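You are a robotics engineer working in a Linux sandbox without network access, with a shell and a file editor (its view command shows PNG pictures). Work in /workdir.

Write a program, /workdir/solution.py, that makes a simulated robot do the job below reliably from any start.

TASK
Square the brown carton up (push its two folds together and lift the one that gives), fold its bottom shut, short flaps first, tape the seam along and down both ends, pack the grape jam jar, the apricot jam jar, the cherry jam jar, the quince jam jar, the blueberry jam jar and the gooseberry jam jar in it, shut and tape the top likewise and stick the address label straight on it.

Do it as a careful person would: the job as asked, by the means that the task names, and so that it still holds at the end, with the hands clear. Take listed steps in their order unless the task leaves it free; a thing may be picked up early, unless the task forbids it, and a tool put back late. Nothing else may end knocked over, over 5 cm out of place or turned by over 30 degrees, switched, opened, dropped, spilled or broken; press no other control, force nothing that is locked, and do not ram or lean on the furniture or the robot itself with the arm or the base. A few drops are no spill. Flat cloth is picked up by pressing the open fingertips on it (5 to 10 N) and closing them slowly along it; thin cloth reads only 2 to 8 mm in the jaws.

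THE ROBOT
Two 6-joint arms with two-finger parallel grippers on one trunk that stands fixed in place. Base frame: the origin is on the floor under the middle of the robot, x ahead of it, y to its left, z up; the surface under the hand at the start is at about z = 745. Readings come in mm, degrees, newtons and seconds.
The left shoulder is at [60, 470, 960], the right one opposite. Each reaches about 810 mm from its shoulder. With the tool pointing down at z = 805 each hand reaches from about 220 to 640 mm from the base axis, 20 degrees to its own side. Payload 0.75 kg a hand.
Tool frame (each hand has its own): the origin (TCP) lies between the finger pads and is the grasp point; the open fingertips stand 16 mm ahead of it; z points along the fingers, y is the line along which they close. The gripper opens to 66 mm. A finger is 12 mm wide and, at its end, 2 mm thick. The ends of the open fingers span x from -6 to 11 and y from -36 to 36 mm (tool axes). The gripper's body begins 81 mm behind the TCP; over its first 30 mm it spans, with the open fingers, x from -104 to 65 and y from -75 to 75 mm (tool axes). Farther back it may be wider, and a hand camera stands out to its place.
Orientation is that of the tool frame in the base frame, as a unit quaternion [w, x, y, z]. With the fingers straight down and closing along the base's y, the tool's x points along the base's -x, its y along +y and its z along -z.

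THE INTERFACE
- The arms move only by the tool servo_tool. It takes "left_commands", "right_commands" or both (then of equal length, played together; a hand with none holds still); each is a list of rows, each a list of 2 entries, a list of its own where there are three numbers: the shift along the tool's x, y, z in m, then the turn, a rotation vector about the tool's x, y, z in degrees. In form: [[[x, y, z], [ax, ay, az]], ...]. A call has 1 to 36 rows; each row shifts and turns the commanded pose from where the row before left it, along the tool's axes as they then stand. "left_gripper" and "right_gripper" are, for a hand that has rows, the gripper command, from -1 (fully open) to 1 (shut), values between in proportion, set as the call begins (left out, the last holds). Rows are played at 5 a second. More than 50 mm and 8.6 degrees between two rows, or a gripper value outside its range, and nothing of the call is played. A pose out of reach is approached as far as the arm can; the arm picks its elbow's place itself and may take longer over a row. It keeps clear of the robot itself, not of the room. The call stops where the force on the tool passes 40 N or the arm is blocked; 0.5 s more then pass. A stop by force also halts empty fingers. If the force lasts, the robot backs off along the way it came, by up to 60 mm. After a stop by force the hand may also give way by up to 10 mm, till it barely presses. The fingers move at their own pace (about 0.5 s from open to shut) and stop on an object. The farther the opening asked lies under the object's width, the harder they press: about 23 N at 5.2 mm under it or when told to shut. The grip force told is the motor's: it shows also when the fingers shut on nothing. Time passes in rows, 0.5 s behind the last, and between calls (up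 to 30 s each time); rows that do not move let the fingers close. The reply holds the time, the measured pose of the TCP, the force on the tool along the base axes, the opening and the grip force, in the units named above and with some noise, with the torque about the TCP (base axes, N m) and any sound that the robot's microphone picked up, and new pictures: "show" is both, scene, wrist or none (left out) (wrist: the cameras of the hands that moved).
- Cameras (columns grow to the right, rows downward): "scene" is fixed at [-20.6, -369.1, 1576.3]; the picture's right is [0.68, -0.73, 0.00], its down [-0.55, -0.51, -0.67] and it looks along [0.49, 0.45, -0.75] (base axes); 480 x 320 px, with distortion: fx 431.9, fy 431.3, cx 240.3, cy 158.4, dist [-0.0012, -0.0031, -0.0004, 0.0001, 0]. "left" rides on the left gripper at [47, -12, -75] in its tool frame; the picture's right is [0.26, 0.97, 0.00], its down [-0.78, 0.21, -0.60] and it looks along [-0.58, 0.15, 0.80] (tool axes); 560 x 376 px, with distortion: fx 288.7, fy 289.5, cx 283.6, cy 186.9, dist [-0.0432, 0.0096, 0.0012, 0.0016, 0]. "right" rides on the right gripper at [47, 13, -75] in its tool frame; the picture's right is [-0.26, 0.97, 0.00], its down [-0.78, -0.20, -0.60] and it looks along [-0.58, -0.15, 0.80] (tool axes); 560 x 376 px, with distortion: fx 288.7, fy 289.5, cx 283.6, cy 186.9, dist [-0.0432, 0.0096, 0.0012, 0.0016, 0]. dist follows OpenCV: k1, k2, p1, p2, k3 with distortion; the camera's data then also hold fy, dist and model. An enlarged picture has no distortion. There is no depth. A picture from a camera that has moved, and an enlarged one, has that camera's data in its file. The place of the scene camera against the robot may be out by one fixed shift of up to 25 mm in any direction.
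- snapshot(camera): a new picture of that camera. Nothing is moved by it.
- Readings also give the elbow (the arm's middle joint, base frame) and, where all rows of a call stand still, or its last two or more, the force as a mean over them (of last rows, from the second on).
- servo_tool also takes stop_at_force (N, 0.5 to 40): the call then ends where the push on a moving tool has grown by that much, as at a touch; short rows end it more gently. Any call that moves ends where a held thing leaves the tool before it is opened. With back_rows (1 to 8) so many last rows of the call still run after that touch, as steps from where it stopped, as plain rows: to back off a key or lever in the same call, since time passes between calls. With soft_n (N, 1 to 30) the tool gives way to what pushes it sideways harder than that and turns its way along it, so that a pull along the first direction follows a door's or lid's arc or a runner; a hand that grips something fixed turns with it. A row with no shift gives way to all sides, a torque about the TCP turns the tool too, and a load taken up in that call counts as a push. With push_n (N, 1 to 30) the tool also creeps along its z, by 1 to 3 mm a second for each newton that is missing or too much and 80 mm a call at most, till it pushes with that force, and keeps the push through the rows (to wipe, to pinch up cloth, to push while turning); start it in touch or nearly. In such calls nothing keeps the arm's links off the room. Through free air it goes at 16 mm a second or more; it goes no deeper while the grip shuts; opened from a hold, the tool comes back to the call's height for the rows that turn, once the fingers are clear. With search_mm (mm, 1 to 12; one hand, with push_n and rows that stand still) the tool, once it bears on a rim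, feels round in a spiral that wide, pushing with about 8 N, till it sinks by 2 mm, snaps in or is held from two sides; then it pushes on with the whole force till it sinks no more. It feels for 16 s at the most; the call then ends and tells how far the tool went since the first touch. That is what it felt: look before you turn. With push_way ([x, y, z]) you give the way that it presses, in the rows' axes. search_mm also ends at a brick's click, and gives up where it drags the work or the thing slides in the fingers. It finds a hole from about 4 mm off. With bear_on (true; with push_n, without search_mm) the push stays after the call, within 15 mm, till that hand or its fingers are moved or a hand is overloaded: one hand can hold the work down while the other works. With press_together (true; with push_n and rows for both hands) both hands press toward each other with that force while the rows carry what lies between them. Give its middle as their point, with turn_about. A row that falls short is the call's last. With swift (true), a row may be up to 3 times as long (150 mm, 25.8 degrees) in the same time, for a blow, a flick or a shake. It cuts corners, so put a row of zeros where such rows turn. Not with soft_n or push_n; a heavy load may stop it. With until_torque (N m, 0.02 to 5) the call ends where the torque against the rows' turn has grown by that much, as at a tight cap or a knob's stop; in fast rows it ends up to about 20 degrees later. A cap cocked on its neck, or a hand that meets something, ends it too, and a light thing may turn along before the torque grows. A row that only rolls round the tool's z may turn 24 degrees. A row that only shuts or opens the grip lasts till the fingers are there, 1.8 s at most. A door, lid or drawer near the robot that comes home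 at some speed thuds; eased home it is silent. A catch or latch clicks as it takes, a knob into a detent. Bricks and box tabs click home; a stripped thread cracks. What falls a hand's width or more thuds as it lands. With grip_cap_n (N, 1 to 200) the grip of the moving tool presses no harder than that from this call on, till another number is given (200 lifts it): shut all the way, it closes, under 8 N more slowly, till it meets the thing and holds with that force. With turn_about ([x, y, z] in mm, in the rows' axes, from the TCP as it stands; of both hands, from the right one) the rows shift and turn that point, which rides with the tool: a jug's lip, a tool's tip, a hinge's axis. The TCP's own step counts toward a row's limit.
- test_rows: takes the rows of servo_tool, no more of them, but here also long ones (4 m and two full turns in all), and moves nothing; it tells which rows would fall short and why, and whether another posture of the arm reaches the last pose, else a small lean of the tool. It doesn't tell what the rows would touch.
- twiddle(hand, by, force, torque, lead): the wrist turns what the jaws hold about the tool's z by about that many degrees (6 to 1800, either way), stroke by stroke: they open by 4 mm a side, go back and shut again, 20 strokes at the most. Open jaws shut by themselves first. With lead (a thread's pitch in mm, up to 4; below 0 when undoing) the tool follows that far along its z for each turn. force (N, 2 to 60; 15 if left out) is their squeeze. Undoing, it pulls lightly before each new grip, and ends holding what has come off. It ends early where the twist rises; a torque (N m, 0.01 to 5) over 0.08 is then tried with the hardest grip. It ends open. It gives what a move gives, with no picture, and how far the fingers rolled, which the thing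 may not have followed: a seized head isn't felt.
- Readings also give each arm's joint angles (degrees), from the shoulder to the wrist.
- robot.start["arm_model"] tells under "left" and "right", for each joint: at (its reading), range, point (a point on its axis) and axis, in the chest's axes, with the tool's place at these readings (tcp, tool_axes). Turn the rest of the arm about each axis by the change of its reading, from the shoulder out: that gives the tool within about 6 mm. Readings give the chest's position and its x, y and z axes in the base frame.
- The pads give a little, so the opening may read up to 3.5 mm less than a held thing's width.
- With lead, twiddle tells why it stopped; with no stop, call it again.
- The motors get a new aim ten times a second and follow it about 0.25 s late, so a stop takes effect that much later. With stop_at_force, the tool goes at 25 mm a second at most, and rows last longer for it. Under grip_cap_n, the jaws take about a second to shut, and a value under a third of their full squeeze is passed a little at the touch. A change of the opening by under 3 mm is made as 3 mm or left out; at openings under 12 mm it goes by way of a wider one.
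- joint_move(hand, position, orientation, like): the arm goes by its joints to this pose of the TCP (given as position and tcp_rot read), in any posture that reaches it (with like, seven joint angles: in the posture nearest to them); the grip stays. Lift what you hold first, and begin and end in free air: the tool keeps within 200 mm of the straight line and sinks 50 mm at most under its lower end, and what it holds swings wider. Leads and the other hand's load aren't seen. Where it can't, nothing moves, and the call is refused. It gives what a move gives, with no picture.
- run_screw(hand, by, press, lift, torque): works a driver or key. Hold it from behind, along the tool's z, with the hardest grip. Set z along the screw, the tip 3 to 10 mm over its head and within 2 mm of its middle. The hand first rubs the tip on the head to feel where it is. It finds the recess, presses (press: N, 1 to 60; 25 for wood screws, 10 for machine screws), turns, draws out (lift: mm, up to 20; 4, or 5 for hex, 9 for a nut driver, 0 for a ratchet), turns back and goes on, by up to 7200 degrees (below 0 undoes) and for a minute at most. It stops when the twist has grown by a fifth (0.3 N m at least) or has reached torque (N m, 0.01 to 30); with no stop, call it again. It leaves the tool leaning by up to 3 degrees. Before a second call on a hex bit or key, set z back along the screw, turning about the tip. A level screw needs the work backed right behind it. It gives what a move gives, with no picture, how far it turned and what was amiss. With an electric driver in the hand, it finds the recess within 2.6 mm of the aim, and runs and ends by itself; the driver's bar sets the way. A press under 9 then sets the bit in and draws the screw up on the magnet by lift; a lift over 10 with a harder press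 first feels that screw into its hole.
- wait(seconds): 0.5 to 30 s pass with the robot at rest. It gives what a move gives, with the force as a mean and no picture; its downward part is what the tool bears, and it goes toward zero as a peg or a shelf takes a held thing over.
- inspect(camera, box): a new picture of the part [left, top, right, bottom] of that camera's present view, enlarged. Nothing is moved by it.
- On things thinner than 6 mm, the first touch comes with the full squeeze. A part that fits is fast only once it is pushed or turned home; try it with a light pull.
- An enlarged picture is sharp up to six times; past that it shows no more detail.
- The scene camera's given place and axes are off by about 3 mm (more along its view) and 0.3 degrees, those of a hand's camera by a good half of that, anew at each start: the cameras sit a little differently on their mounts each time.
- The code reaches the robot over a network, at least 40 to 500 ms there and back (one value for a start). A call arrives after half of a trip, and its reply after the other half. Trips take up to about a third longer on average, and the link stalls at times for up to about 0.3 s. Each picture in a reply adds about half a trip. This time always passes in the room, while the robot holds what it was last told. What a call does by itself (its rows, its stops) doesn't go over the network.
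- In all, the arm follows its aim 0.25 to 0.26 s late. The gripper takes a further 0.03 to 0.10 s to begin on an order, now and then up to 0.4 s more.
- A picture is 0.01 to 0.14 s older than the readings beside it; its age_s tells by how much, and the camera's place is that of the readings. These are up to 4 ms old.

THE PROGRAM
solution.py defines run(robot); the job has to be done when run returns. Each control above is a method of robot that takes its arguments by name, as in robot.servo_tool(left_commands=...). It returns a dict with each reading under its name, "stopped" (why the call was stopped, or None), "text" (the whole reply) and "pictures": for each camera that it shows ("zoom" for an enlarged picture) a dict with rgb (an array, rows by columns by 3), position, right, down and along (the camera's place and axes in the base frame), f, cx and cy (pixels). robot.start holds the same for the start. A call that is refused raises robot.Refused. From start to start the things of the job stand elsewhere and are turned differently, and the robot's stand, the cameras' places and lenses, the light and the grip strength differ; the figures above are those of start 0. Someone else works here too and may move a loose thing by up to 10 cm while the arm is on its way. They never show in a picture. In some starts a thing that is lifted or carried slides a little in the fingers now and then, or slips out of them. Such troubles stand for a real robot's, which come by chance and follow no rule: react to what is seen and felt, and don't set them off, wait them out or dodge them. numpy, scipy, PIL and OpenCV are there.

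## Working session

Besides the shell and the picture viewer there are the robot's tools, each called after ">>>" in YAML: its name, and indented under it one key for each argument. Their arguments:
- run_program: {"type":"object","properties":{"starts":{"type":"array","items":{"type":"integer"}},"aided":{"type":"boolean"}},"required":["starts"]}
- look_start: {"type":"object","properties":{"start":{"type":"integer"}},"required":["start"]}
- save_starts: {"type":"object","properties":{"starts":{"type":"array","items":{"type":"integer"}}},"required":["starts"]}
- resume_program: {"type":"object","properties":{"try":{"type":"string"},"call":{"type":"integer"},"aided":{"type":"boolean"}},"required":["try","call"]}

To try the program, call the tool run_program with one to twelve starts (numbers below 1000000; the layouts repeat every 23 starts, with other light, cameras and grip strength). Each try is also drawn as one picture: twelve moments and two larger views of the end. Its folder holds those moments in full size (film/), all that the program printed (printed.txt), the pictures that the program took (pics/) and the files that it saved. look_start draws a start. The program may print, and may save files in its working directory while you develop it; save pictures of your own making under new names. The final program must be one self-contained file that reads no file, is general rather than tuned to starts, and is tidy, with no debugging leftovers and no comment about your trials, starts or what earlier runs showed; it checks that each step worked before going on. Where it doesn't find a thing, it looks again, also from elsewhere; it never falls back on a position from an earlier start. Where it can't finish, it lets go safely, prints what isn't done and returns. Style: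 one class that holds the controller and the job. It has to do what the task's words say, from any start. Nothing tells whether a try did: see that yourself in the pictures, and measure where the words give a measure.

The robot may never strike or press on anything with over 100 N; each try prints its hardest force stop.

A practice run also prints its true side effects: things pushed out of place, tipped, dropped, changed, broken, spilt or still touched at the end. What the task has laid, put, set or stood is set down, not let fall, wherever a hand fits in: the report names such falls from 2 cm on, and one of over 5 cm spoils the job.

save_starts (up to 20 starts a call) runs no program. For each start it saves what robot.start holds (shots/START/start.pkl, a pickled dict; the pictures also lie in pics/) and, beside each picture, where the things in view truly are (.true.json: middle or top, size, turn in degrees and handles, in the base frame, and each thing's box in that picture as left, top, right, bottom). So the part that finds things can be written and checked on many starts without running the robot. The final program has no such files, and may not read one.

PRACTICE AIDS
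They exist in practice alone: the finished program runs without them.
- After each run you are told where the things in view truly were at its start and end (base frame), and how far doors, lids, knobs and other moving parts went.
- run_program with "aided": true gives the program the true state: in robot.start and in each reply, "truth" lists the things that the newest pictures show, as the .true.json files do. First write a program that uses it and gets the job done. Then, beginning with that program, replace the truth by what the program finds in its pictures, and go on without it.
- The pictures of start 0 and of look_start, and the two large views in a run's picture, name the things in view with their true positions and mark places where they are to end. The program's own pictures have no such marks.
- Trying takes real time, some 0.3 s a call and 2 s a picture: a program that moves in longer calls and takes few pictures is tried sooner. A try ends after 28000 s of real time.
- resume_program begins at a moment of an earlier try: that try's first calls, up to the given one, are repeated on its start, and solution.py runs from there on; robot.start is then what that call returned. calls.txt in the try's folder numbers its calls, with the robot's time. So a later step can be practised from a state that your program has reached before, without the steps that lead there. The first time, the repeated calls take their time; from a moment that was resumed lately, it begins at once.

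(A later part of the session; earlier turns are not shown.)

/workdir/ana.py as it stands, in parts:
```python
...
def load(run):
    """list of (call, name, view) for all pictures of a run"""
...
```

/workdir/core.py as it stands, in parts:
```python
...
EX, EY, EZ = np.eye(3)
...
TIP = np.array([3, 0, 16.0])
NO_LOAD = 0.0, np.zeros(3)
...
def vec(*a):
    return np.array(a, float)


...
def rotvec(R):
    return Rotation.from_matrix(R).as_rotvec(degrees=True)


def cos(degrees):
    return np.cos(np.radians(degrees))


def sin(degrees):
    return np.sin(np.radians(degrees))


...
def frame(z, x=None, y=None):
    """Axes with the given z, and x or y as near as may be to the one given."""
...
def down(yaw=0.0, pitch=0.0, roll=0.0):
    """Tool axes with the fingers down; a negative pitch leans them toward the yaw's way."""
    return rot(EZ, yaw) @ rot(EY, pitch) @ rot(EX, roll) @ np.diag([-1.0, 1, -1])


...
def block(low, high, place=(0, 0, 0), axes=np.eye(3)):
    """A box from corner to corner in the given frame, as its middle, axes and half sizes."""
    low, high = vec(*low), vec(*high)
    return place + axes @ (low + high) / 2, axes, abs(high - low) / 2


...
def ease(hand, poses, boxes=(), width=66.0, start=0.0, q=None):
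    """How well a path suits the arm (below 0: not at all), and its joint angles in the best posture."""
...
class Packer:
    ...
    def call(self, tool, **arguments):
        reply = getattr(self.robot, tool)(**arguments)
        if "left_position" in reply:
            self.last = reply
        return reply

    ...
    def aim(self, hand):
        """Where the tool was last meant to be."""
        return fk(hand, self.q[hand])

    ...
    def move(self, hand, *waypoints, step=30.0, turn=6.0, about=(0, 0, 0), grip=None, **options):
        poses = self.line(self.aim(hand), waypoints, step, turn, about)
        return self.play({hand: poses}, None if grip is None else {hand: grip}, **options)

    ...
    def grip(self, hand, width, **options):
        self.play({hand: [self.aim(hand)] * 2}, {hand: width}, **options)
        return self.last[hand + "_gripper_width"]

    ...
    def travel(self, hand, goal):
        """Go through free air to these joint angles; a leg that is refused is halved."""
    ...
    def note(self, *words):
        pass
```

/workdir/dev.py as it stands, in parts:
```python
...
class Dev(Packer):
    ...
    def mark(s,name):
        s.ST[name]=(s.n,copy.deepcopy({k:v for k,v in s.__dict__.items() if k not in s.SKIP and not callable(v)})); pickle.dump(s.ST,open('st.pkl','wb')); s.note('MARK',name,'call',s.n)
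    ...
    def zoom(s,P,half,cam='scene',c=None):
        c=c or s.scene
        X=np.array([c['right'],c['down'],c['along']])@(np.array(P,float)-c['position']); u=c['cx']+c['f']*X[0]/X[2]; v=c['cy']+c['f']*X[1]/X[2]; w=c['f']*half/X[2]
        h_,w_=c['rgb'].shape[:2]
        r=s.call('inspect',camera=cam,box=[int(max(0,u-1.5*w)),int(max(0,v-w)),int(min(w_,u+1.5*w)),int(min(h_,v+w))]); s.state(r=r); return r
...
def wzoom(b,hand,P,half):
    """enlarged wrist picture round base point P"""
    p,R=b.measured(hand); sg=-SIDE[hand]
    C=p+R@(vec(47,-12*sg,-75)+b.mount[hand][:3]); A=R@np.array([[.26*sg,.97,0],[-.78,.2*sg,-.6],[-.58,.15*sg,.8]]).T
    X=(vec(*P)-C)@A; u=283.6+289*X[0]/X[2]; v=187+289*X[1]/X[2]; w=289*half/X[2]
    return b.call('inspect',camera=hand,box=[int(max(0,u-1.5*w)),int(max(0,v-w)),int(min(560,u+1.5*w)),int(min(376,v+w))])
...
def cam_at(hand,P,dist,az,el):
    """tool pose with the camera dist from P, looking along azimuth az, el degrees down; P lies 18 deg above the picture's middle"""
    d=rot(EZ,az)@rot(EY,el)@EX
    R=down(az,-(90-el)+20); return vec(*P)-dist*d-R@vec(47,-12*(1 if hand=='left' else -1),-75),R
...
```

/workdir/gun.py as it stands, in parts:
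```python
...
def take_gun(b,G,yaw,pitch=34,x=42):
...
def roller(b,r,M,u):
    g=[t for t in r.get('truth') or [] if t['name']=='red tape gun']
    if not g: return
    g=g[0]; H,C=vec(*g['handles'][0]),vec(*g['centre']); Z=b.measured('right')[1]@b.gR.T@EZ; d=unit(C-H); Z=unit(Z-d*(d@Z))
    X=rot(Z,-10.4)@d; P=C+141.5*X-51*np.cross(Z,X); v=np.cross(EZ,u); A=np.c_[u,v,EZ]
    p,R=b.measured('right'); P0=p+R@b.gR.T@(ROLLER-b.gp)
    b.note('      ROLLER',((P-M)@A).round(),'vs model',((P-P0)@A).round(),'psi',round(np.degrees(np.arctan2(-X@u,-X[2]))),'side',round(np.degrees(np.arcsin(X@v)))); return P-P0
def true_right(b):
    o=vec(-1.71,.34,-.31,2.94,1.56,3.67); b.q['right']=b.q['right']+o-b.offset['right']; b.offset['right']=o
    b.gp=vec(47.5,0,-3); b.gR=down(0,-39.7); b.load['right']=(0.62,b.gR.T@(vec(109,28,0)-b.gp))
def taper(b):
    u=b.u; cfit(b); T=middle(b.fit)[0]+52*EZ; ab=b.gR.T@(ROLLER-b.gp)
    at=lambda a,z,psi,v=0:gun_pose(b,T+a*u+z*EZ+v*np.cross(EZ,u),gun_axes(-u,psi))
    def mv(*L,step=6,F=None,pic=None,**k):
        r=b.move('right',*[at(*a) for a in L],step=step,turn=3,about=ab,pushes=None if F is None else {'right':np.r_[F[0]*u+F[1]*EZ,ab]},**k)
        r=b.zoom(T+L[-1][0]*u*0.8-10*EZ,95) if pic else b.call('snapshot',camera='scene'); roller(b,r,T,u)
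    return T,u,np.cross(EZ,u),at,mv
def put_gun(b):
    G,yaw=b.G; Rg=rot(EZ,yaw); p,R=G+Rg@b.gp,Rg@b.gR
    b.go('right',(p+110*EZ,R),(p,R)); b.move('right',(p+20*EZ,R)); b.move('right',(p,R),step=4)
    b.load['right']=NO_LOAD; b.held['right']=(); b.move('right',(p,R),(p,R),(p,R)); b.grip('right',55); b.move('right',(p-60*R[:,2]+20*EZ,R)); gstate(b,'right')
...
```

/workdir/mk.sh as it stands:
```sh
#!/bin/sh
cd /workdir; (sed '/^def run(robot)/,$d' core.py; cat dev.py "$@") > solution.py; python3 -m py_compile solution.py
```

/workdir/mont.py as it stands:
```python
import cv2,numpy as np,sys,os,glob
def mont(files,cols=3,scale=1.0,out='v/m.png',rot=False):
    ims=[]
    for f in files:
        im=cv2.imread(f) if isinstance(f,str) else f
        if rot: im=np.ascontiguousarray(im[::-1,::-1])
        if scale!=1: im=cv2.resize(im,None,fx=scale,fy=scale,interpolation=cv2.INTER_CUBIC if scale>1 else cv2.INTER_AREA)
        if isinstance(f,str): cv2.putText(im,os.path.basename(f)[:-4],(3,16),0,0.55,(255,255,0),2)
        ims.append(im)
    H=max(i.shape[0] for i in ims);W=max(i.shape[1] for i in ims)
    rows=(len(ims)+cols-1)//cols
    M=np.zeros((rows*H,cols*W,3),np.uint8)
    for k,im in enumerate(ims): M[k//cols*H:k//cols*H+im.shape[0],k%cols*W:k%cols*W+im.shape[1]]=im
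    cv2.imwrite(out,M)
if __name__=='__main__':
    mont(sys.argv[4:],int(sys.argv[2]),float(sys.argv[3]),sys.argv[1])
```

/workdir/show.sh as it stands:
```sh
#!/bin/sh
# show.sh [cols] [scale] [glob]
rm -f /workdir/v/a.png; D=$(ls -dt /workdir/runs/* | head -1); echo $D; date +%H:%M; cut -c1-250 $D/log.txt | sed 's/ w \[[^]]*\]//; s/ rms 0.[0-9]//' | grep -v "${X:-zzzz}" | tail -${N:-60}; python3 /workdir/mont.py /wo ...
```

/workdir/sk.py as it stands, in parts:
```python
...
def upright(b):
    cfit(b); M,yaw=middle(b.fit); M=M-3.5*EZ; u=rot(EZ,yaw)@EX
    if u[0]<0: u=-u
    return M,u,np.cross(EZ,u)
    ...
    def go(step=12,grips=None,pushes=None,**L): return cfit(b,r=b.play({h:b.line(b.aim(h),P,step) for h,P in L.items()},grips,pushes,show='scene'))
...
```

```bash
cd /workdir && N=75 X='swing.*w[0-9]*$' ./show.sh 2 1 | sed 's/ th 9[0-9.]*//; s/[kflr]b=[89][0-9]//g; s/FIT A//' | cut -c1-170
```

```text
/workdir/runs/087_start4
15:10
    [282.4 151.1 795. ] u [-28.4   0. ] kt=1  ft=-4  lt=-27  rt=-26 
366 play t805 |l [508 461 858] e[3.5 -2.3 7 ] r1 F[0 0 3] w66
367 play t806 |l [505 463 851] e[0.5 -0.2 0.4] r0 F[0 -1 -1] w66
368 play t809 |l [506 463 811] e[0.9 -0.1 0.4] r0 F[4 0 0] w66
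369 play t811 |l [507 464 813] e[2.4 0.5 2.6] r1 F[3 0 1] w47
46.8
370 play t817 |l [293 101 919] e[-1.5 0.8 0.6] r0 F[-2 3 -3] w47
371 play t820 |l [297 100 827] e[2.3 -0.3 3.6] r1 F[-2 5 -1] w47
372 play t823 |l [301 100 815] e[6.3 -0.3 6.5] r1 F[2 1 3] w47
373 play t825 |l [299 100 815] e[5.1 -1 6.4] r1 F[0 2 3] w56
374 play t829 |l [295 102 958] e[0.3 0.9 -0.3] r0 F[1 0 -1] w56
MARK a call 374
    [278.1 155.  795. ] u [-28.7  -0. ] kt=1  ft=-4  lt=-27  rt=-26 
choose left 12.0 (20, 0, 1)
choose right 11.9 (20, -20, 1)
379 play t838 |l [228 106 906] e[-0.5 -0.4 -0.3] r0 F[-1 1 -2] w44 |r [428 -17 905] e[0.5 1.3 -0.6] r0 F[8 7 0] w44
    [278.1 155.  795. ] u [-28.7  -0. ] kt=1  ft=-4  lt=-27  rt=-26 
380 play t843 |l [304 62 853] e[1.2 -3.2 5.6] r1 F[0 1 0] w43
    [278.1 155.  795. ] u [-28.7  -0. ]  ft=-4  lt=99  rt=-26 
381 play t848 |l [272 82 910] e[-0.3 0 0.2] r0 F[-1 1 -2] w44
    [278.1 155.  795. ] u [-28.7  -0. ]  ft=-4  lt=53  rt=-26 
382 play t853 |r [358 21 853] e[5.8 -1.6 6.5] r1 F[-2 -5 2] w44
    [278.1 155.  795. ] u [-28.7  -0. ]  ft=-4  lt=53  rt=100 
383 play t858 |r [383 5 948] e[0.9 -1.2 -1.1] r0 F[2 3 -1] w44
    [278.1 155.  795. ] u [-28.7   0. ]  ft=-4  lt=53  rt=53 
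MARK s call 383
384 play t860 |l [274 80 949] e[0.3 -1.4 -0.1] r0 F[1 -3 -1] w44
    [278.1 155.  795. ] u [-28.7   0. ]  ft=-4  lt=53  rt=53 
389 play t875 |l [283 99 853] e[1.1 -0.2 3.1] r0 F[0 0 3] w0
    [278.1 155.  795. ] u [-28.7   0. ]  ft=-4  lt=86  rt=53 
390 play t878 |r [337 26 860] e[4.2 -0.7 4.4] r0 F[-2 -6 1] w66
    [278.1 155.  795. ] u [-28.7  -0. ]  ft=-4  lt=86  rt=87 
391 play t881 |r [326 31 851] e[5.9 -3.2 -0.3] r1 F[-1 -5 3] w66
    [278.1 155.  795. ] u [-28.7  -0. ]  ft=-4  lt=86  rt=95 
392 play t885 |l [248 118 943] e[0.6 0.2 -0.6] r0 F[1 0 -1] w0
    [278.1 155.  795. ] u [-28.7  -0. ]  ft=-4  lt=86  rt=94 
MARK h call 392
choose left -4.2 (-50, 50, 1)
395 play t893 |l [324 162 917] e[-0.7 -0.9 -0.5] r0 F[1 -2 -2] w0
    [278.1 155.  795. ] u [-28.7   0. ]  ft=-4  lt=86  rt=94 
396 play t897 |l [304 113 899] e[9.4 4.3 4.8] r2 F[2 2 2] w0
    [277.6 155.  795. ] u [-28.6   0. ]  ft=40  lt=86  rt=94 
12.42579391700625
397 play t901 |r [326 34 923] e[4 0.3 -1.4] r0 F[5 10 1] w66
    [277.6 155.  795. ] u [-28.6   0. ]  ft=40  lt=83  rt=88 
399 play t905 |l [289 99 858] e[-0.6 -1.1 -1.7] r1 F[0 -2 10] w0
    [277.6 155.  795. ] u [-28.6   0. ]  ft=90  lt=90  rt=90 
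choose right 12.0 (30, 0, -1)
401 play t911 |r [285 -44 914] e[1.5 -0.5 -0.1] r0 F[0 2 -2] w0
    [277.6 155.  795. ] u [-28.6   0. ]  ft=90  lt=90  rt=90 
402 play t914 |r [308 -1 909] e[-0.3 -2.8 0.1] r1 F[-3 -8 0] w0
    [277.6 155.  795. ] u [-28.6   0. ] kt=26  ft=90  lt=90  rt=90 
403 play t919 |r [346 6 858] e[-11.4 7.6 2.8] r1 F[-4 -2 6] w0
    [277.6 155.  795. ] u [-28.6   0. ] kt=90  ft=90  lt=90  rt=90 
404 play t921 |l [315 73 874] e[-0.3 -0.7 1.8] r0 F[0 0 2] w0
    [277.6 155.  794.9] u [-28.6   0. ] kt=90  ft=75  lt=90  rt=90 
405 play t924 |l [310 61 873] e[3.1 1.4 2.4] r0 F[1 2 0] w66
    [277.6 155.  795. ] u [-28.6   0. ] kt=90  ft=69  lt=90  rt=90 
406 play t927 |l [306 60 857] e[-1.5 1 -2.5] r1 F[-2 5 14] w66
    [277.6 155.  795. ] u [-28.6   0. ] kt=90  ft=90  lt=90  rt=90 
39.19509446139434
407 play t930 |r [337 -36 940] e[-0.7 1.4 0.5] r0 F[2 3 0] w0
    [277.6 155.  795. ] u [-28.6   0. ] kt=90  ft=90  lt=90  rt=90 
MARK b call 407
   STATE  carton:[366, 109, 795] y-29.0 t90 kbf=90 ktf=90.3 fbf=90 ftf=90.3 lbf=89.7 ltf=90 lw=92.5 rbf=89.7 rtf=90
410 play t936 |r [352 -398 999] e[1.7 1.5 -0.5] r0 F[6 2 0] w66
{'name': 'red tape gun', 'centre': [370.0, -419.0, 774.0], 'size': [307.0, 125.0, 58.0], 'yaw': -6.0, 'tilt': 0, 'foot_top_z': [745.0, 803.0], 'handles': [[276.0, -426.0,
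```

```bash
cd /workdir
cat >> gun.py <<'E'
def tape(b,G,yaw):
    true_right(b); b.load['right']=NO_LOAD; take_gun(b,G,yaw); true_right(b); b.mark('g')
    T,u,v,at,mv=taper(b); p=-19; T-=2*EZ
    b.go('right',at(135,50,p),at(135,-40,p),at(0,12,-25),at(-115,-50,-50)); mv((135,-38,p),step=15); b.mark('t0')
    mv((121,-40,p),step=4); mv((116,-40,p),(116,-40,p),step=2,F=(-7,0),pic=1)
    mv((116,-10,p),step=5); mv((116,4,p),(109,16,p),step=4,F=(-1,0)); mv((92,17,p),step=5,F=(0,0))
    mv((92,12,p),(92,12,p),step=2,F=(0,-12)); mv((50,12,p),step=8,pic=1); b.mark('t1')
    p0,R0=b.aim('left'); R=min((frame(-v*sin(45)-EZ*cos(45),y=cam*u) for cam in (1,-1)),key=lambda R:np.linalg.norm(rotvec(R0.T@R)))
    side=lambda z:(T+52*v-15*u+(z+3)*EZ-R@TIP,R)
    b.move('left',(p0+25*EZ,R0),side(40),side(0),pushes={'left':0*EZ},step=12); b.move('left',side(-1),side(-1),pushes={'left':-25*EZ})
    mv((-40,12,-25),(-95,12,-40),step=10); b.mark('t2')
    mv((-108,12,-45),step=4,F=(-2,-8),pic=1); mv((-122,8,-50),(-126,-4,-55),step=4,F=(0,0))
    mv((-122,-14,-58),(-116,-14,-58),step=2,F=(6,0),pic=1); mv((-116,-35,-58),step=5); mv((-114,-42,-55),step=3,F=(8,0),pic=1)
    mv((-114,-42,-48),(-114,-42,-36)); mv((-130,-42,-36),F=(0,0),pic=1); mv((-150,-30,-36),(-150,30,-36))
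    b.move('left',(b.aim('left')[0]+60*EZ,None),pushes={'left':0*EZ}); put_gun(b); b.zoom(T,150); b.mark('t3')
E
cat > e44.py <<'E'
RESUME=('087_start4','b')
def job(b):
    M,u,v=upright(b); b.u=u; b.extra=[block((-104,-74,-50),(104,74,54),M,np.c_[u,v,EZ])]
    b.go('right',(vec(350,-400,1000),down(0))); b.grip('right',66,show='wrist'); g=b.T['red tape gun']
    tape(b,vec(*g['handles'][0]),g['yaw'])
E
./mk.sh sk.py gun.py e44.py && python3 dry.py
```

```text
dry ok
0.0 ; 
```

>>> resume_program:
  try: "087_start4"
  call: 407
  aided: true

```text
start 4: the program ran to its end; ended at 1079 s after 66 calls; force stops 0; side effects: none; picture: runs/088_start4/film.png
truly, at the start (base frame, mm): grape jam jar middle [544.0, 383.0, 783.0], turned 126.0 degrees; brown carton inside top [317.0, -5.0, 818.0], turned 0.0 degrees; apricot jam jar middle [503.0, 463.0, 783.0], turned 104.0 degrees; cherry jam jar middle [467.0, 342.0, 783.0], turned 138.0 degrees; quince jam jar middle [425.0, 422.0, 783.0], turned 113.0 degrees; blueberry jam jar middle [389.0, 301.0, 783.0], turned 118.0 degrees; gooseberry jam jar middle [347.0, 381.0, 783.0], turned 130.0 degrees; address label middle [443.0, -176.0, 820.0], turned -87.0 degrees; brown carton left wall middle [286.0, 37.0, 753.0], turned to 2.0 degrees (shut 90.0, open 0.0); brown carton left bottom flap middle [287.0, -43.0, 753.0], turned to 0.0 degrees (shut 90.0, open 0.0); brown carton left top flap middle [286.0, 116.0, 753.0], turned to 0.0 degrees (shut 90.0, open 0.0); brown carton front bottom flap middle [317.0, -47.0, 747.0], turned to 0.0 degrees (shut 90.0, open 0.0); brown carton front top flap middle [316.0, 121.0, 747.0], turned to 0.0 degrees (shut 90.0, open 0.0); brown carton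 back wall middle [456.0, 38.0, 756.0], turned to 178.0 degrees (shut 90.0, open 0.0); brown carton back bottom flap middle [457.0, -46.0, 756.0], turned to 0.0 degrees (shut 90.0, open 0.0); brown carton back top flap middle [456.0, 121.0, 756.0], turned to 0.0 degrees (shut 90.0, open 0.0)
truly, at the end (base frame, mm): brown carton middle [366.0, 108.0, 795.0], turned -29.0 degrees; grape jam jar middle [313.0, 19.0, 777.0], turned 125.0 degrees; brown carton inside top [331.0, 46.0, 753.0], turned -29.0 degrees; cherry jam jar middle [487.0, 351.0, 783.0], turned 148.0 degrees; quince jam jar middle [342.0, 74.0, 777.0], turned 113.0 degrees; gooseberry jam jar middle [399.0, 42.0, 781.0], turned 129.0 degrees; address label middle [443.0, -176.0, 820.0], turned -87.0 degrees; brown carton left top flap middle [270.0, 78.0, 840.0], turned to 88.6 degrees (shut 90.0, open 0.0); brown carton front top flap middle [352.0, 84.0, 865.0], turned to 52.7 degrees (shut 90.0, open 0.0); brown carton back top flap middle [305.0, 11.0, 865.0], turned to 52.6 degrees (shut 90.0, open 0.0); brown carton left wall middle [239.0, 96.0, 795.0], turned to 92.5 degrees (shut 90.0, open 0.0); brown carton right top flap middle [387.0, 17.0, 840.0], turned to 88.6 degrees (shut 90.0, open 0.0); red tape gun middle [396.0, -418.0, 774.0], turned -6.0 degrees; brown carton back wall middle [291.0, -14.0, 795.0], turned to 87.5 degrees (shut 90.0, open 0.0); brown carton left bottom flap middle [270.0, 78.0, 750.0], turned to 89.7 degrees (shut 90.0, open 0.0); brown carton front bottom flap middle [349.0, 77.0, 747.0], turned to 90.0 degrees (shut 90.0, open 0.0)
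truly, parts that move: brown carton left wall turns from 90 (shut) to 0 (open) degrees: 2 at the start, 2 to 92.6 on the way, 92.5 at the end; brown carton left bottom flap turns from 90 (shut) to 0 (open) degrees: 0 at the start, 0 to 89.7 on the way, 89.7 at the end; brown carton left top flap turns from 90 (shut) to 0 (open) degrees: 0 at the start, -27.7 to 98.9 on the way, 88.6 at the end; brown carton front bottom flap turns from 90 (shut) to 0 (open) degrees: 0 at the start, 0 to 90.1 on the way, 90 at the end; brown carton front top flap turns from 90 (shut) to 0 (open) degrees: 0 at the start, -3.6 to 90.3 on the way, 52.7 at the end; brown carton back wall turns from 90 (shut) to 0 (open) degrees: 178 at the start, 87.4 to 178 on the way, 87.5 at the end; brown carton back bottom flap turns from 90 (shut) to 0 (open) degrees: 0 at the start, 0 to 90 on the way, 90 at the end; brown carton back top flap turns from 90 (shut) to 0 (open) degrees: 0 at the start, 0 to 90.3 on the way, 52.6 at the end
```

```bash
cd /workdir && N=75 X='swing.*w[0-9]*$\|STATE\|FIT' ./show.sh 3 0.7 | cut -c1-170
```

```text
/workdir/runs/088_start4
15:17
410 play t936 |r [351 -398 1000] e[1.3 1.8 0 ] r0 F[4 3 0] w66
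412 play t941 |r [299 -428 799] e[0.4 0.3 0 ] r0 F[-1 1 -3] w50
413 play t944 |r [317 -430 769] e[-0.6 0.3 -1.4] r0 F[-1 1 -6] w50
414 play t946 |r [317 -431 768] e[-1 -0.7 -1.6] r0 F[0 0 -2] w22
21.6
415 play t948 |r [318 -431 800] e[0.2 -0.5 0 ] r0 F[1 1 -5] w22
416 play t951 |r [316 -431 907] e[-2.1 -1.1 -3.2] r1 F[1 -2 -7] w22
   GUN handle err [ 1.9  2.3 -3.1] centre [ 93.6  21.1 -22.2] -5.0 13 [] []
droop 11.722058216096782 [39.4 -2.3  7.3] [ 91.7  18.8 -19. ]
MARK g call 417
421 play t960 |r [426 -2 994] e[1.7 -0.8 -0.4] r0 F[2 1 -4] w22
      ROLLER [139.  40. -31.] vs model [ 1. 41.  7.] psi -20 side 8
MARK t0 call 422
423 play t963 |r [412 7 992] e[0.5 1.2 -0.8] r0 F[1 2 -5] w22
      ROLLER [120.  42. -34.] vs model [-1. 40.  7.] psi -19 side 8
425 play t966 |r [405 10 992] e[-1.7 2.2 -0.4] r0 F[5 -1 -8] w22
      ROLLER [121.  41. -34.] vs model [ 8. 39.  6.] psi -21 side 8
427 play t969 |r [403 11 1018] e[-4.4 2.4 -4.3] r0 F[4 -1 -6] w22
      ROLLER [119.  38.  -7.] vs model [ 8. 39.  7.] psi -22 side 7
429 play t973 |r [398 14 1046] e[-3.5 2.4 -2.6] r0 F[4 5 -3] w22
      ROLLER [107.  40.  19.] vs model [ 3. 40.  6.] psi -20 side 8
431 play t976 |r [388 19 1048] e[1.7 -1 -1.9] r0 F[1 1 -4] w22
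      ROLLER [96. 39. 21.] vs model [ 1. 40.  6.] psi -20 side 8
433 play t978 |r [387 18 1041] e[0.9 -1.7 -3.4] r1 F[-2 -2 2] w22
      ROLLER [96. 36. 13.] vs model [ 3. 39.  4.] psi -19 side 7
435 play t982 |r [351 38 1041] e[1.7 -2 -3.4] r1 F[0 -1 1] w22
      ROLLER [53. 36. 13.] vs model [ 0. 38.  4.] psi -19 side 7
MARK t1 call 436
437 play t985 |l [314 80 875] e[-31.2 -28.1 13.7] r62 F[2 -7 -1] w66 [left hand out of reach, approached as far as the arm can: row 9 (row 9: the arm can't take that pose
438 play t987 |l [314 81 875] e[-31.1 -27.7 15.2] r60 F[2 -4 -3] w66 [left hand out of reach, approached as far as the arm can: row 1 (row 1: the arm can't take that pose
439 play t991 |r [313 69 1036] e[148.5 -71.8 14.3] r14 F[2 9 2] w22 STOP stopped in row 16 (right hand): the arm was blocked (hand on the other arm); the commanded pose i
      ROLLER [41. 35. 16.] vs model [ 4. 38.  4.] psi -30 side 3
MARK t2 call 440
441 play t998 |r [301 78 1048] e[160 -74.9 35.3] r16 F[-2 -6 -1] w22 STOP stopped in row 26 (right hand): the arm was blocked; the commanded pose is now the measured one 
      ROLLER [52. 35. 38.] vs model [ 8. 38.  4.] psi -38 side 1
443 play t1005 |r [287 95 1057] e[184 -79.7 81.5] r18 F[-1 -5 0] w22 STOP stopped in row 30 (right hand): the arm was blocked; the commanded pose is now the measured one 
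      ROLLER [56. 26. 63.] vs model [ 7. 25.  5.] psi -47 side -4
446 play t1020 |r [282 106 1056] e[176.8 -66.4 97.5] r18 F[0 -12 -1] w22 STOP stopped in row 30 (right hand): the arm was blocked; the commanded pose is now the measured 
      ROLLER [65. 12. 75.] vs model [ 3.  7. -1.] psi -53 side -12
448 play t1026 |r [280 110 1054] e[174.8 -62.5 116.1] r19 F[0 -8 -1] w22 STOP stopped in row 22 (right hand): the arm was blocked; the commanded pose is now the measured 
      ROLLER [68.  5. 82.] vs model [ 3. -4.  1.] psi -56 side -15
451 play t1038 |r [281 113 1053] e[167.8 -55.5 115.2] r20 F[1 -10 -1] w22 STOP stopped in row 10 (right hand): the arm was blocked; the commanded pose is now the measured
      ROLLER [60. -5. 77.] vs model [ -6. -19.  -4.] psi -54 side -20
453 play t1044 |r [277 110 1055] e[119.3 -34.2 80.6] r27 F[0 -10 0] w22 STOP stopped in row 21 (right hand): the arm was blocked; the commanded pose is now the measured o
      ROLLER [ 49. -18.  71.] vs model [-10. -31.  -5.] psi -50 side -22
455 play t1049 |r [274 102 1059] e[129.7 -49.4 85.4] r20 F[0 -12 -3] w22 STOP stopped in row 20 (right hand): the arm was blocked; the commanded pose is now the measured 
      ROLLER [ 25. -21.  56.] vs model [ -9. -33.  -3.] psi -41 side -21
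457 play t1054 |r [275 105 1058] e[148 -56.2 11.9] r19 F[0 -6 -1] w22 STOP stopped in row 18 (right hand): the arm was blocked; the commanded pose is now the measured one
      ROLLER [ 25. -19.  52.] vs model [ -4. -32.  -3.] psi -40 side -21
459 play t1057 |l [295 99 882] e[-18.8 18.9 -53.1] r3 F[5 -1 -10] w66 [left hand out of reach, approached as far as the arm can: row 2 (row 2: the arm can't take that pos
460 swing t1060 |r [384 -34 1082] e[3.2 1.6 -4.8] r1 F[5 14 -4] w22 [stops so far: 9]
461 swing t1062 |r [417 -191 1090] e[1.5 3.7 -2.4] r0 F[6 10 -3] w22 [stops so far: 9]
462 swing t1064 |r [325 -429 1032] e[1.9 1.6 1.2] r0 F[6 4 -1] w22 [stops so far: 9]
463 swing t1066 |r [327 -431 885] e[3.3 -0.2 4 ] r1 F[0 -2 1] w22 [stops so far: 9]
464 play t1069 |r [326 -431 793] e[2.5 -0.1 1.7] r0 F[-1 -1 -8] w22 [stops so far: 9]
465 play t1071 |r [337 -430 784] e[13.9 0.5 13 ] r4 F[-6 -2 30] w22 [stops so far: 9]
466 play t1073 |r [337 -430 784] e[13.4 0.7 12.8] r4 F[-5 -2 31] w22 [stops so far: 9]
467 play t1075 |r [327 -429 773] e[3.9 1.5 1.8] r1 F[1 2 4] w55 [stops so far: 9]
468 play t1077 |r [284 -428 836] e[-0.7 -0.9 -0.9] r0 F[0 0 -3] w55 [stops so far: 9]
   GUN handle err [ 65.1   3.9 -65.2] centre [157.8  21.8 -64.6] -6.0 0 [] []
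MARK t3 call 470
```

```bash
cd /workdir && grep -n "^437\|^438" runs/088_start4/log.txt | cut -c1-700; python3 - <<'E'
import pickle,numpy as np
np.set_printoptions(precision=0,suppress=True)
L=pickle.load(open('/workdir/runs/088_start4/log.pkl','rb'))
for e in L:
    if e[0] in (435,437,438): print(e[0],np.array(e[3]['left_joint angles']),e[4]['left'],np.array(e[3]['right_joint angles']),e[3]['left_elbow'],e[3]['right_elbow'])
L=pickle.load(open('/workdir/runs/077_start4/log.pkl','rb'))
for e in L[14:22]:
    if 'left_joint angles' in e[3]: print(e[0],np.array(e[3]['left_joint angles']))
E
```

```text
37:437 play t985 |l [314 80 875] e[-31.2 -28.1 13.7] r62 F[2 -7 -1] w66 [left hand out of reach, approached as far as the arm can: row 9 (row 9: the arm can't take that pose from this posture; short by 10.0 mm and 4.0 degrees)]
38:438 play t987 |l [314 81 875] e[-31.1 -27.7 15.2] r60 F[2 -4 -3] w66 [left hand out of reach, approached as far as the arm can: row 1 (row 1: the arm can't take that pose from this posture; short by 10.0 mm and 4.0 degrees)]
435 [ 72.  21.   0. 119.  87. -30. -57.] [ 71.  21. 119.  88. -31. -57.] [ 67.  16.   0.  87. 145. -32.  13.] [109.0, 314.9, 1218.8] [114.2, -341.1, 1232.0]
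437 [ 58.  12.   0. 126.   2.  -3.  -4.] [  34.   28.  102. -125.  -60.   62.] [ 67.  16.   0.  87. 145. -32.  13.] [125.1, 366.9, 1239.9] [114.2, -341.1, 1232.0]
438 [ 57.  12.   0. 126. -16.  -4.  12.] [  34.   29.  102. -125.  -60.   62.] [ 67.  16.   0.  87. 145. -32.  13.] [126.1, 367.9, 1240.8] [114.2, -341.1, 1232.0]
169 [  35.   23.    0.   95.   48.   69. -108.]
170 [  35.   23.    0.   95.   48.   68. -108.]
171 [  35.   23.    0.   95.   48.   69. -108.]
173 [  35.   23.    0.   95.   48.   69. -108.]
175 [  35.   23.    0.   95.   48.   69. -108.]
```

View /workdir/v/a.png

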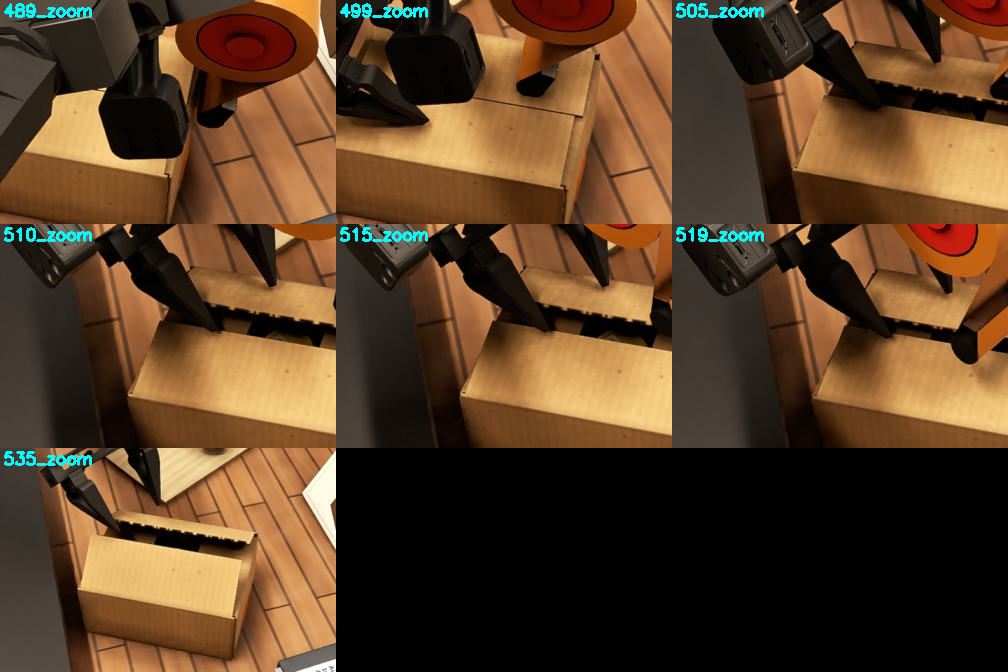

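```bash
cd /workdir
python3 - <<'E'
s=open('gun.py').read()
s=s.replace("take_gun(b,G,yaw); true_right(b); b.mark('g')","take_gun(b,G,yaw,x=46); b.load['right']=(0.62,b.gR.T@(vec(109,28,0)-b.gp)); b.mark('g')")
s=s.replace("""R=min((frame(-v*sin(45)-EZ*cos(45),y=cam*u) for cam in (1,-1)),key=lambda R:np.linalg.norm(rotvec(R0.T@R)))""","""R=max((frame(-v*sin(45)-EZ*cos(45),y=cam*u) for cam in (1,-1)),key=lambda R:ease('left',[(T+52*v,R)])[0])""")
s=s.replace("b.move('left',(p0+25*EZ,R0),side(40),side(0),pushes={'left':0*EZ},step=12);","b.move('left',(p0+25*EZ-20*u,R0),pushes={'left':0*EZ},step=12); b.go('left',side(30),side(0)); b.move('left',side(0),step=8);")
s=s.replace("mv((135,-38,p),step=15); b.mark('t0')","mv((135,-38,p),step=15); e=roller(b,b.call('snapshot',camera='right'),T,u); e is None or T.__isub__(e); mv((135,-38,p),step=15); b.mark('t0')")
open('gun.py','w').write(s)
E
cat >> e44.py <<'E'
    L=b.T['address label']; b.note(L)
    b.go('right',cam_at('right',vec(*L['centre']),170,10,50)); wzoom(b,'right',vec(*L['centre']),80)
    b.go('right',cam_at('right',vec(*L['centre'])-40*EX,200,70,25)); wzoom(b,'right',vec(*L['centre'])-30*EX,70); b.mark('l')
E
./mk.sh sk.py gun.py e44.py && python3 dry.py
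```

```text
dry ok
0.0 ; {'name': 'address label', 'centre': [443.0, -176.0, 820.0], 'size': [76.0, 114.0, 0.0], 'yaw': -87.0, 'tilt': 0, 'foot_top_z': [819.0, 821.0]} ; 
```

>>> resume_program:
  try: "087_start4"
  call: 407
  aided: true

```text
start 4: the program ran to its end; ended at 988 s after 34 calls; force stops 0; side effects: jam tape gun is still touched; picture: runs/089_start4/film.png
truly, at the start (base frame, mm): grape jam jar middle [544.0, 383.0, 783.0], turned 126.0 degrees; brown carton inside top [317.0, -5.0, 818.0], turned 0.0 degrees; apricot jam jar middle [503.0, 463.0, 783.0], turned 104.0 degrees; cherry jam jar middle [467.0, 342.0, 783.0], turned 138.0 degrees; quince jam jar middle [425.0, 422.0, 783.0], turned 113.0 degrees; blueberry jam jar middle [389.0, 301.0, 783.0], turned 118.0 degrees; gooseberry jam jar middle [347.0, 381.0, 783.0], turned 130.0 degrees; address label middle [443.0, -176.0, 820.0], turned -87.0 degrees; brown carton left wall middle [286.0, 37.0, 753.0], turned to 2.0 degrees (shut 90.0, open 0.0); brown carton left bottom flap middle [287.0, -43.0, 753.0], turned to 0.0 degrees (shut 90.0, open 0.0); brown carton left top flap middle [286.0, 116.0, 753.0], turned to 0.0 degrees (shut 90.0, open 0.0); brown carton front bottom flap middle [317.0, -47.0, 747.0], turned to 0.0 degrees (shut 90.0, open 0.0); brown carton front top flap middle [316.0, 121.0, 747.0], turned to 0.0 degrees (shut 90.0, open 0.0); brown carton back wall middle [456.0, 38.0, 756.0], turned to 178.0 degrees (shut 90.0, open 0.0); brown carton back bottom flap middle [457.0, -46.0, 756.0], turned to 0.0 degrees (shut 90.0, open 0.0); brown carton back top flap middle [456.0, 121.0, 756.0], turned to 0.0 degrees (shut 90.0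, open 0.0)
truly, at the end (base frame, mm): cherry jam jar middle [487.0, 351.0, 783.0], turned 148.0 degrees; address label middle [443.0, -176.0, 820.0], turned -87.0 degrees; brown carton left top flap middle [270.0, 77.0, 839.0], turned to 90.0 degrees (shut 90.0, open 0.0); red tape gun middle [375.0, 13.0, 1007.0], turned -28.0 degrees; brown carton back top flap middle [309.0, 17.0, 843.0], turned to 90.3 degrees (shut 90.0, open 0.0); brown carton front top flap middle [349.0, 77.0, 843.0], turned to 90.3 degrees (shut 90.0, open 0.0); brown carton back wall middle [292.0, -14.0, 795.0], turned to 87.5 degrees (shut 90.0, open 0.0); brown carton right top flap middle [388.0, 17.0, 839.0], turned to 90.0 degrees (shut 90.0, open 0.0); brown carton back bottom flap middle [309.0, 17.0, 747.0], turned to 90.0 degrees (shut 90.0, open 0.0); brown carton right wall middle [419.0, -2.0, 795.0], turned to 92.5 degrees (shut 90.0, open 0.0); label feeder middle [469.0, -175.0, 782.0], turned -87.0 degrees; jam jar board middle [446.0, 382.0, 750.0], turned 118.0 degrees; jam parcel leaflet middle [691.0, -8.0, 878.0], turned -90.0 degrees
truly, parts that move: brown carton left wall turns from 90 (shut) to 0 (open) degrees: 2 at the start, 2 to 2 on the way, 2 at the end; brown carton left bottom flap turns from 90 (shut) to 0 (open) degrees: 0 at the start, 0 to 0 on the way, 0 at the end; brown carton left top flap turns from 90 (shut) to 0 (open) degrees: 0 at the start, 0 to 90 on the way, 90 at the end; brown carton front bottom flap turns from 90 (shut) to 0 (open) degrees: 0 at the start, 0 to 0 on the way, 0 at the end; brown carton front top flap turns from 90 (shut) to 0 (open) degrees: 0 at the start, 0 to 90.3 on the way, 90.3 at the end; brown carton back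 wall turns from 90 (shut) to 0 (open) degrees: 178 at the start, 87.5 to 178 on the way, 87.5 at the end; brown carton back bottom flap turns from 90 (shut) to 0 (open) degrees: 0 at the start, 0 to 90 on the way, 90 at the end; brown carton back top flap turns from 90 (shut) to 0 (open) degrees: 0 at the start, 0 to 90.3 on the way, 90.3 at the end
EXC
```

```bash
cd /workdir && N=75 X='swing.*w[0-9]*$\|STATE\|FIT' ./show.sh 3 0.8 | cut -c1-150
```

```text
/workdir/runs/089_start4
15:21
410 play t936 |r [352 -399 1000] e[1.5 1 0 ] r0 F[5 3 1] w66
412 play t941 |r [302 -429 799] e[-0.4 0.1 -0.4] r0 F[0 1 -4] w50
413 play t944 |r [323 -430 769] e[1.3 0.5 -0.6] r0 F[0 2 -3] w50
414 play t946 |r [323 -431 769] e[1.2 -0.2 -0.8] r0 F[2 0 0] w22
22.0
415 play t948 |r [322 -431 800] e[0.2 -0.7 -0.4] r0 F[0 0 -5] w22
416 play t950 |r [321 -432 908] e[-0.5 -1.2 -2.1] r0 F[1 -1 -7] w22
   GUN handle err [4.3 1.6 4. ] centre [97.8 20.7  0.3] -5.0 3 [] []
droop 2.246240676969514 [42.  -1.6 -6.3] [93.5 19.2 -3.7]
MARK g call 417
421 play t960 |r [423 3 999] e[0.6 0 0.2] r0 F[-1 0 -5] w22
      ROLLER [133.  10. -27.] vs model [-3. 11. 11.] psi -19 side 2
      ROLLER [133.  10. -27.] vs model [-3. 11. 11.] psi -19 side 2
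424 play t963 |r [422 -8 987] e[1.4 -0.2 -0.9] r0 F[4 4 -4] w22
      ROLLER [135.  10. -28.] vs model [-2.  9. 11.] psi -19 side 2
MARK t0 call 425
426 play t966 |r [409 -1 985] e[1.2 0.1 -1.7] r0 F[2 7 -5] w22
      ROLLER [119.   8. -31.] vs model [-3.  9. 11.] psi -19 side 2
428 play t968 |r [405 2 985] e[1.1 0.3 -1.7] r0 F[6 1 -6] w22
      ROLLER [117.  10. -31.] vs model [-1.  9. 11.] psi -20 side 2
430 play t972 |r [400 4 1012] e[-3.8 2.5 -4.6] r1 F[3 -6 -6] w22 [heard: rip]
      ROLLER [114.   9.  -3.] vs model [ 3.  9. 11.] psi -21 side 2
432 play t976 |r [395 8 1042] e[-2.9 3 -0.5] r1 F[2 4 -5] w22
      ROLLER [104.  12.  26.] vs model [-1. 10. 11.] psi -20 side 3
434 play t978 |r [382 15 1042] e[-0.8 1.3 -0.8] r0 F[-2 -2 -7] w22
      ROLLER [88. 11. 26.] vs model [-2. 10. 10.] psi -19 side 2
436 play t981 |r [384 12 1037] e[1.5 -1.3 -1.2] r0 F[0 -3 2] w22 [heard: rip]
      ROLLER [94.  9. 22.] vs model [-0. 10. 11.] psi -20 side 2
438 play t985 |r [350 32 1038] e[4.1 -1.8 -0.6] r0 F[2 4 5] w22 [heard: rip]
      ROLLER [56.  3. 23.] vs model [ 1.  4. 11.] psi -21 side 0
MARK t1 call 439
440 play t987 |l [291 69 885] e[1 -0.4 0.4] r0 F[1 -5 -1] w66
Traceback (most recent call last):
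  File "solution.py", line 639, in run
    try: job(b)
         ~~~^^^
  File "solution.py", line 941, in job
    tape(b,vec(*g['handles'][0]),g['yaw'])
    ~~~~^^^^^^^^^^^^^^^^^^^^^^^^^^^^^^^^^^
  File "solution.py", line 931, in tape
    b.move('left',(p0+25*EZ-20*u,R0),pushes={'left':0*EZ},step=12); b.go('left',side(30),side(0)); b.move('left',side(0),step=8); b.move('left',side(-
                                                                    ~~~~^^^^^^^^^^^^^^^^^^^^^^^^^
  File "solution.py", line 442, in go
    self.travel(hand, angles[0])
    ~~~~~~~~~~~^^^^^^^^^^^^^^^^^
  File "solution.py", line 427, in travel
    legs = self.route(hand, goal)
  File "solution.py", line 423, in route
    raise RuntimeError(f"the {hand} arm finds no free way")
RuntimeError: the left arm finds no free way
```

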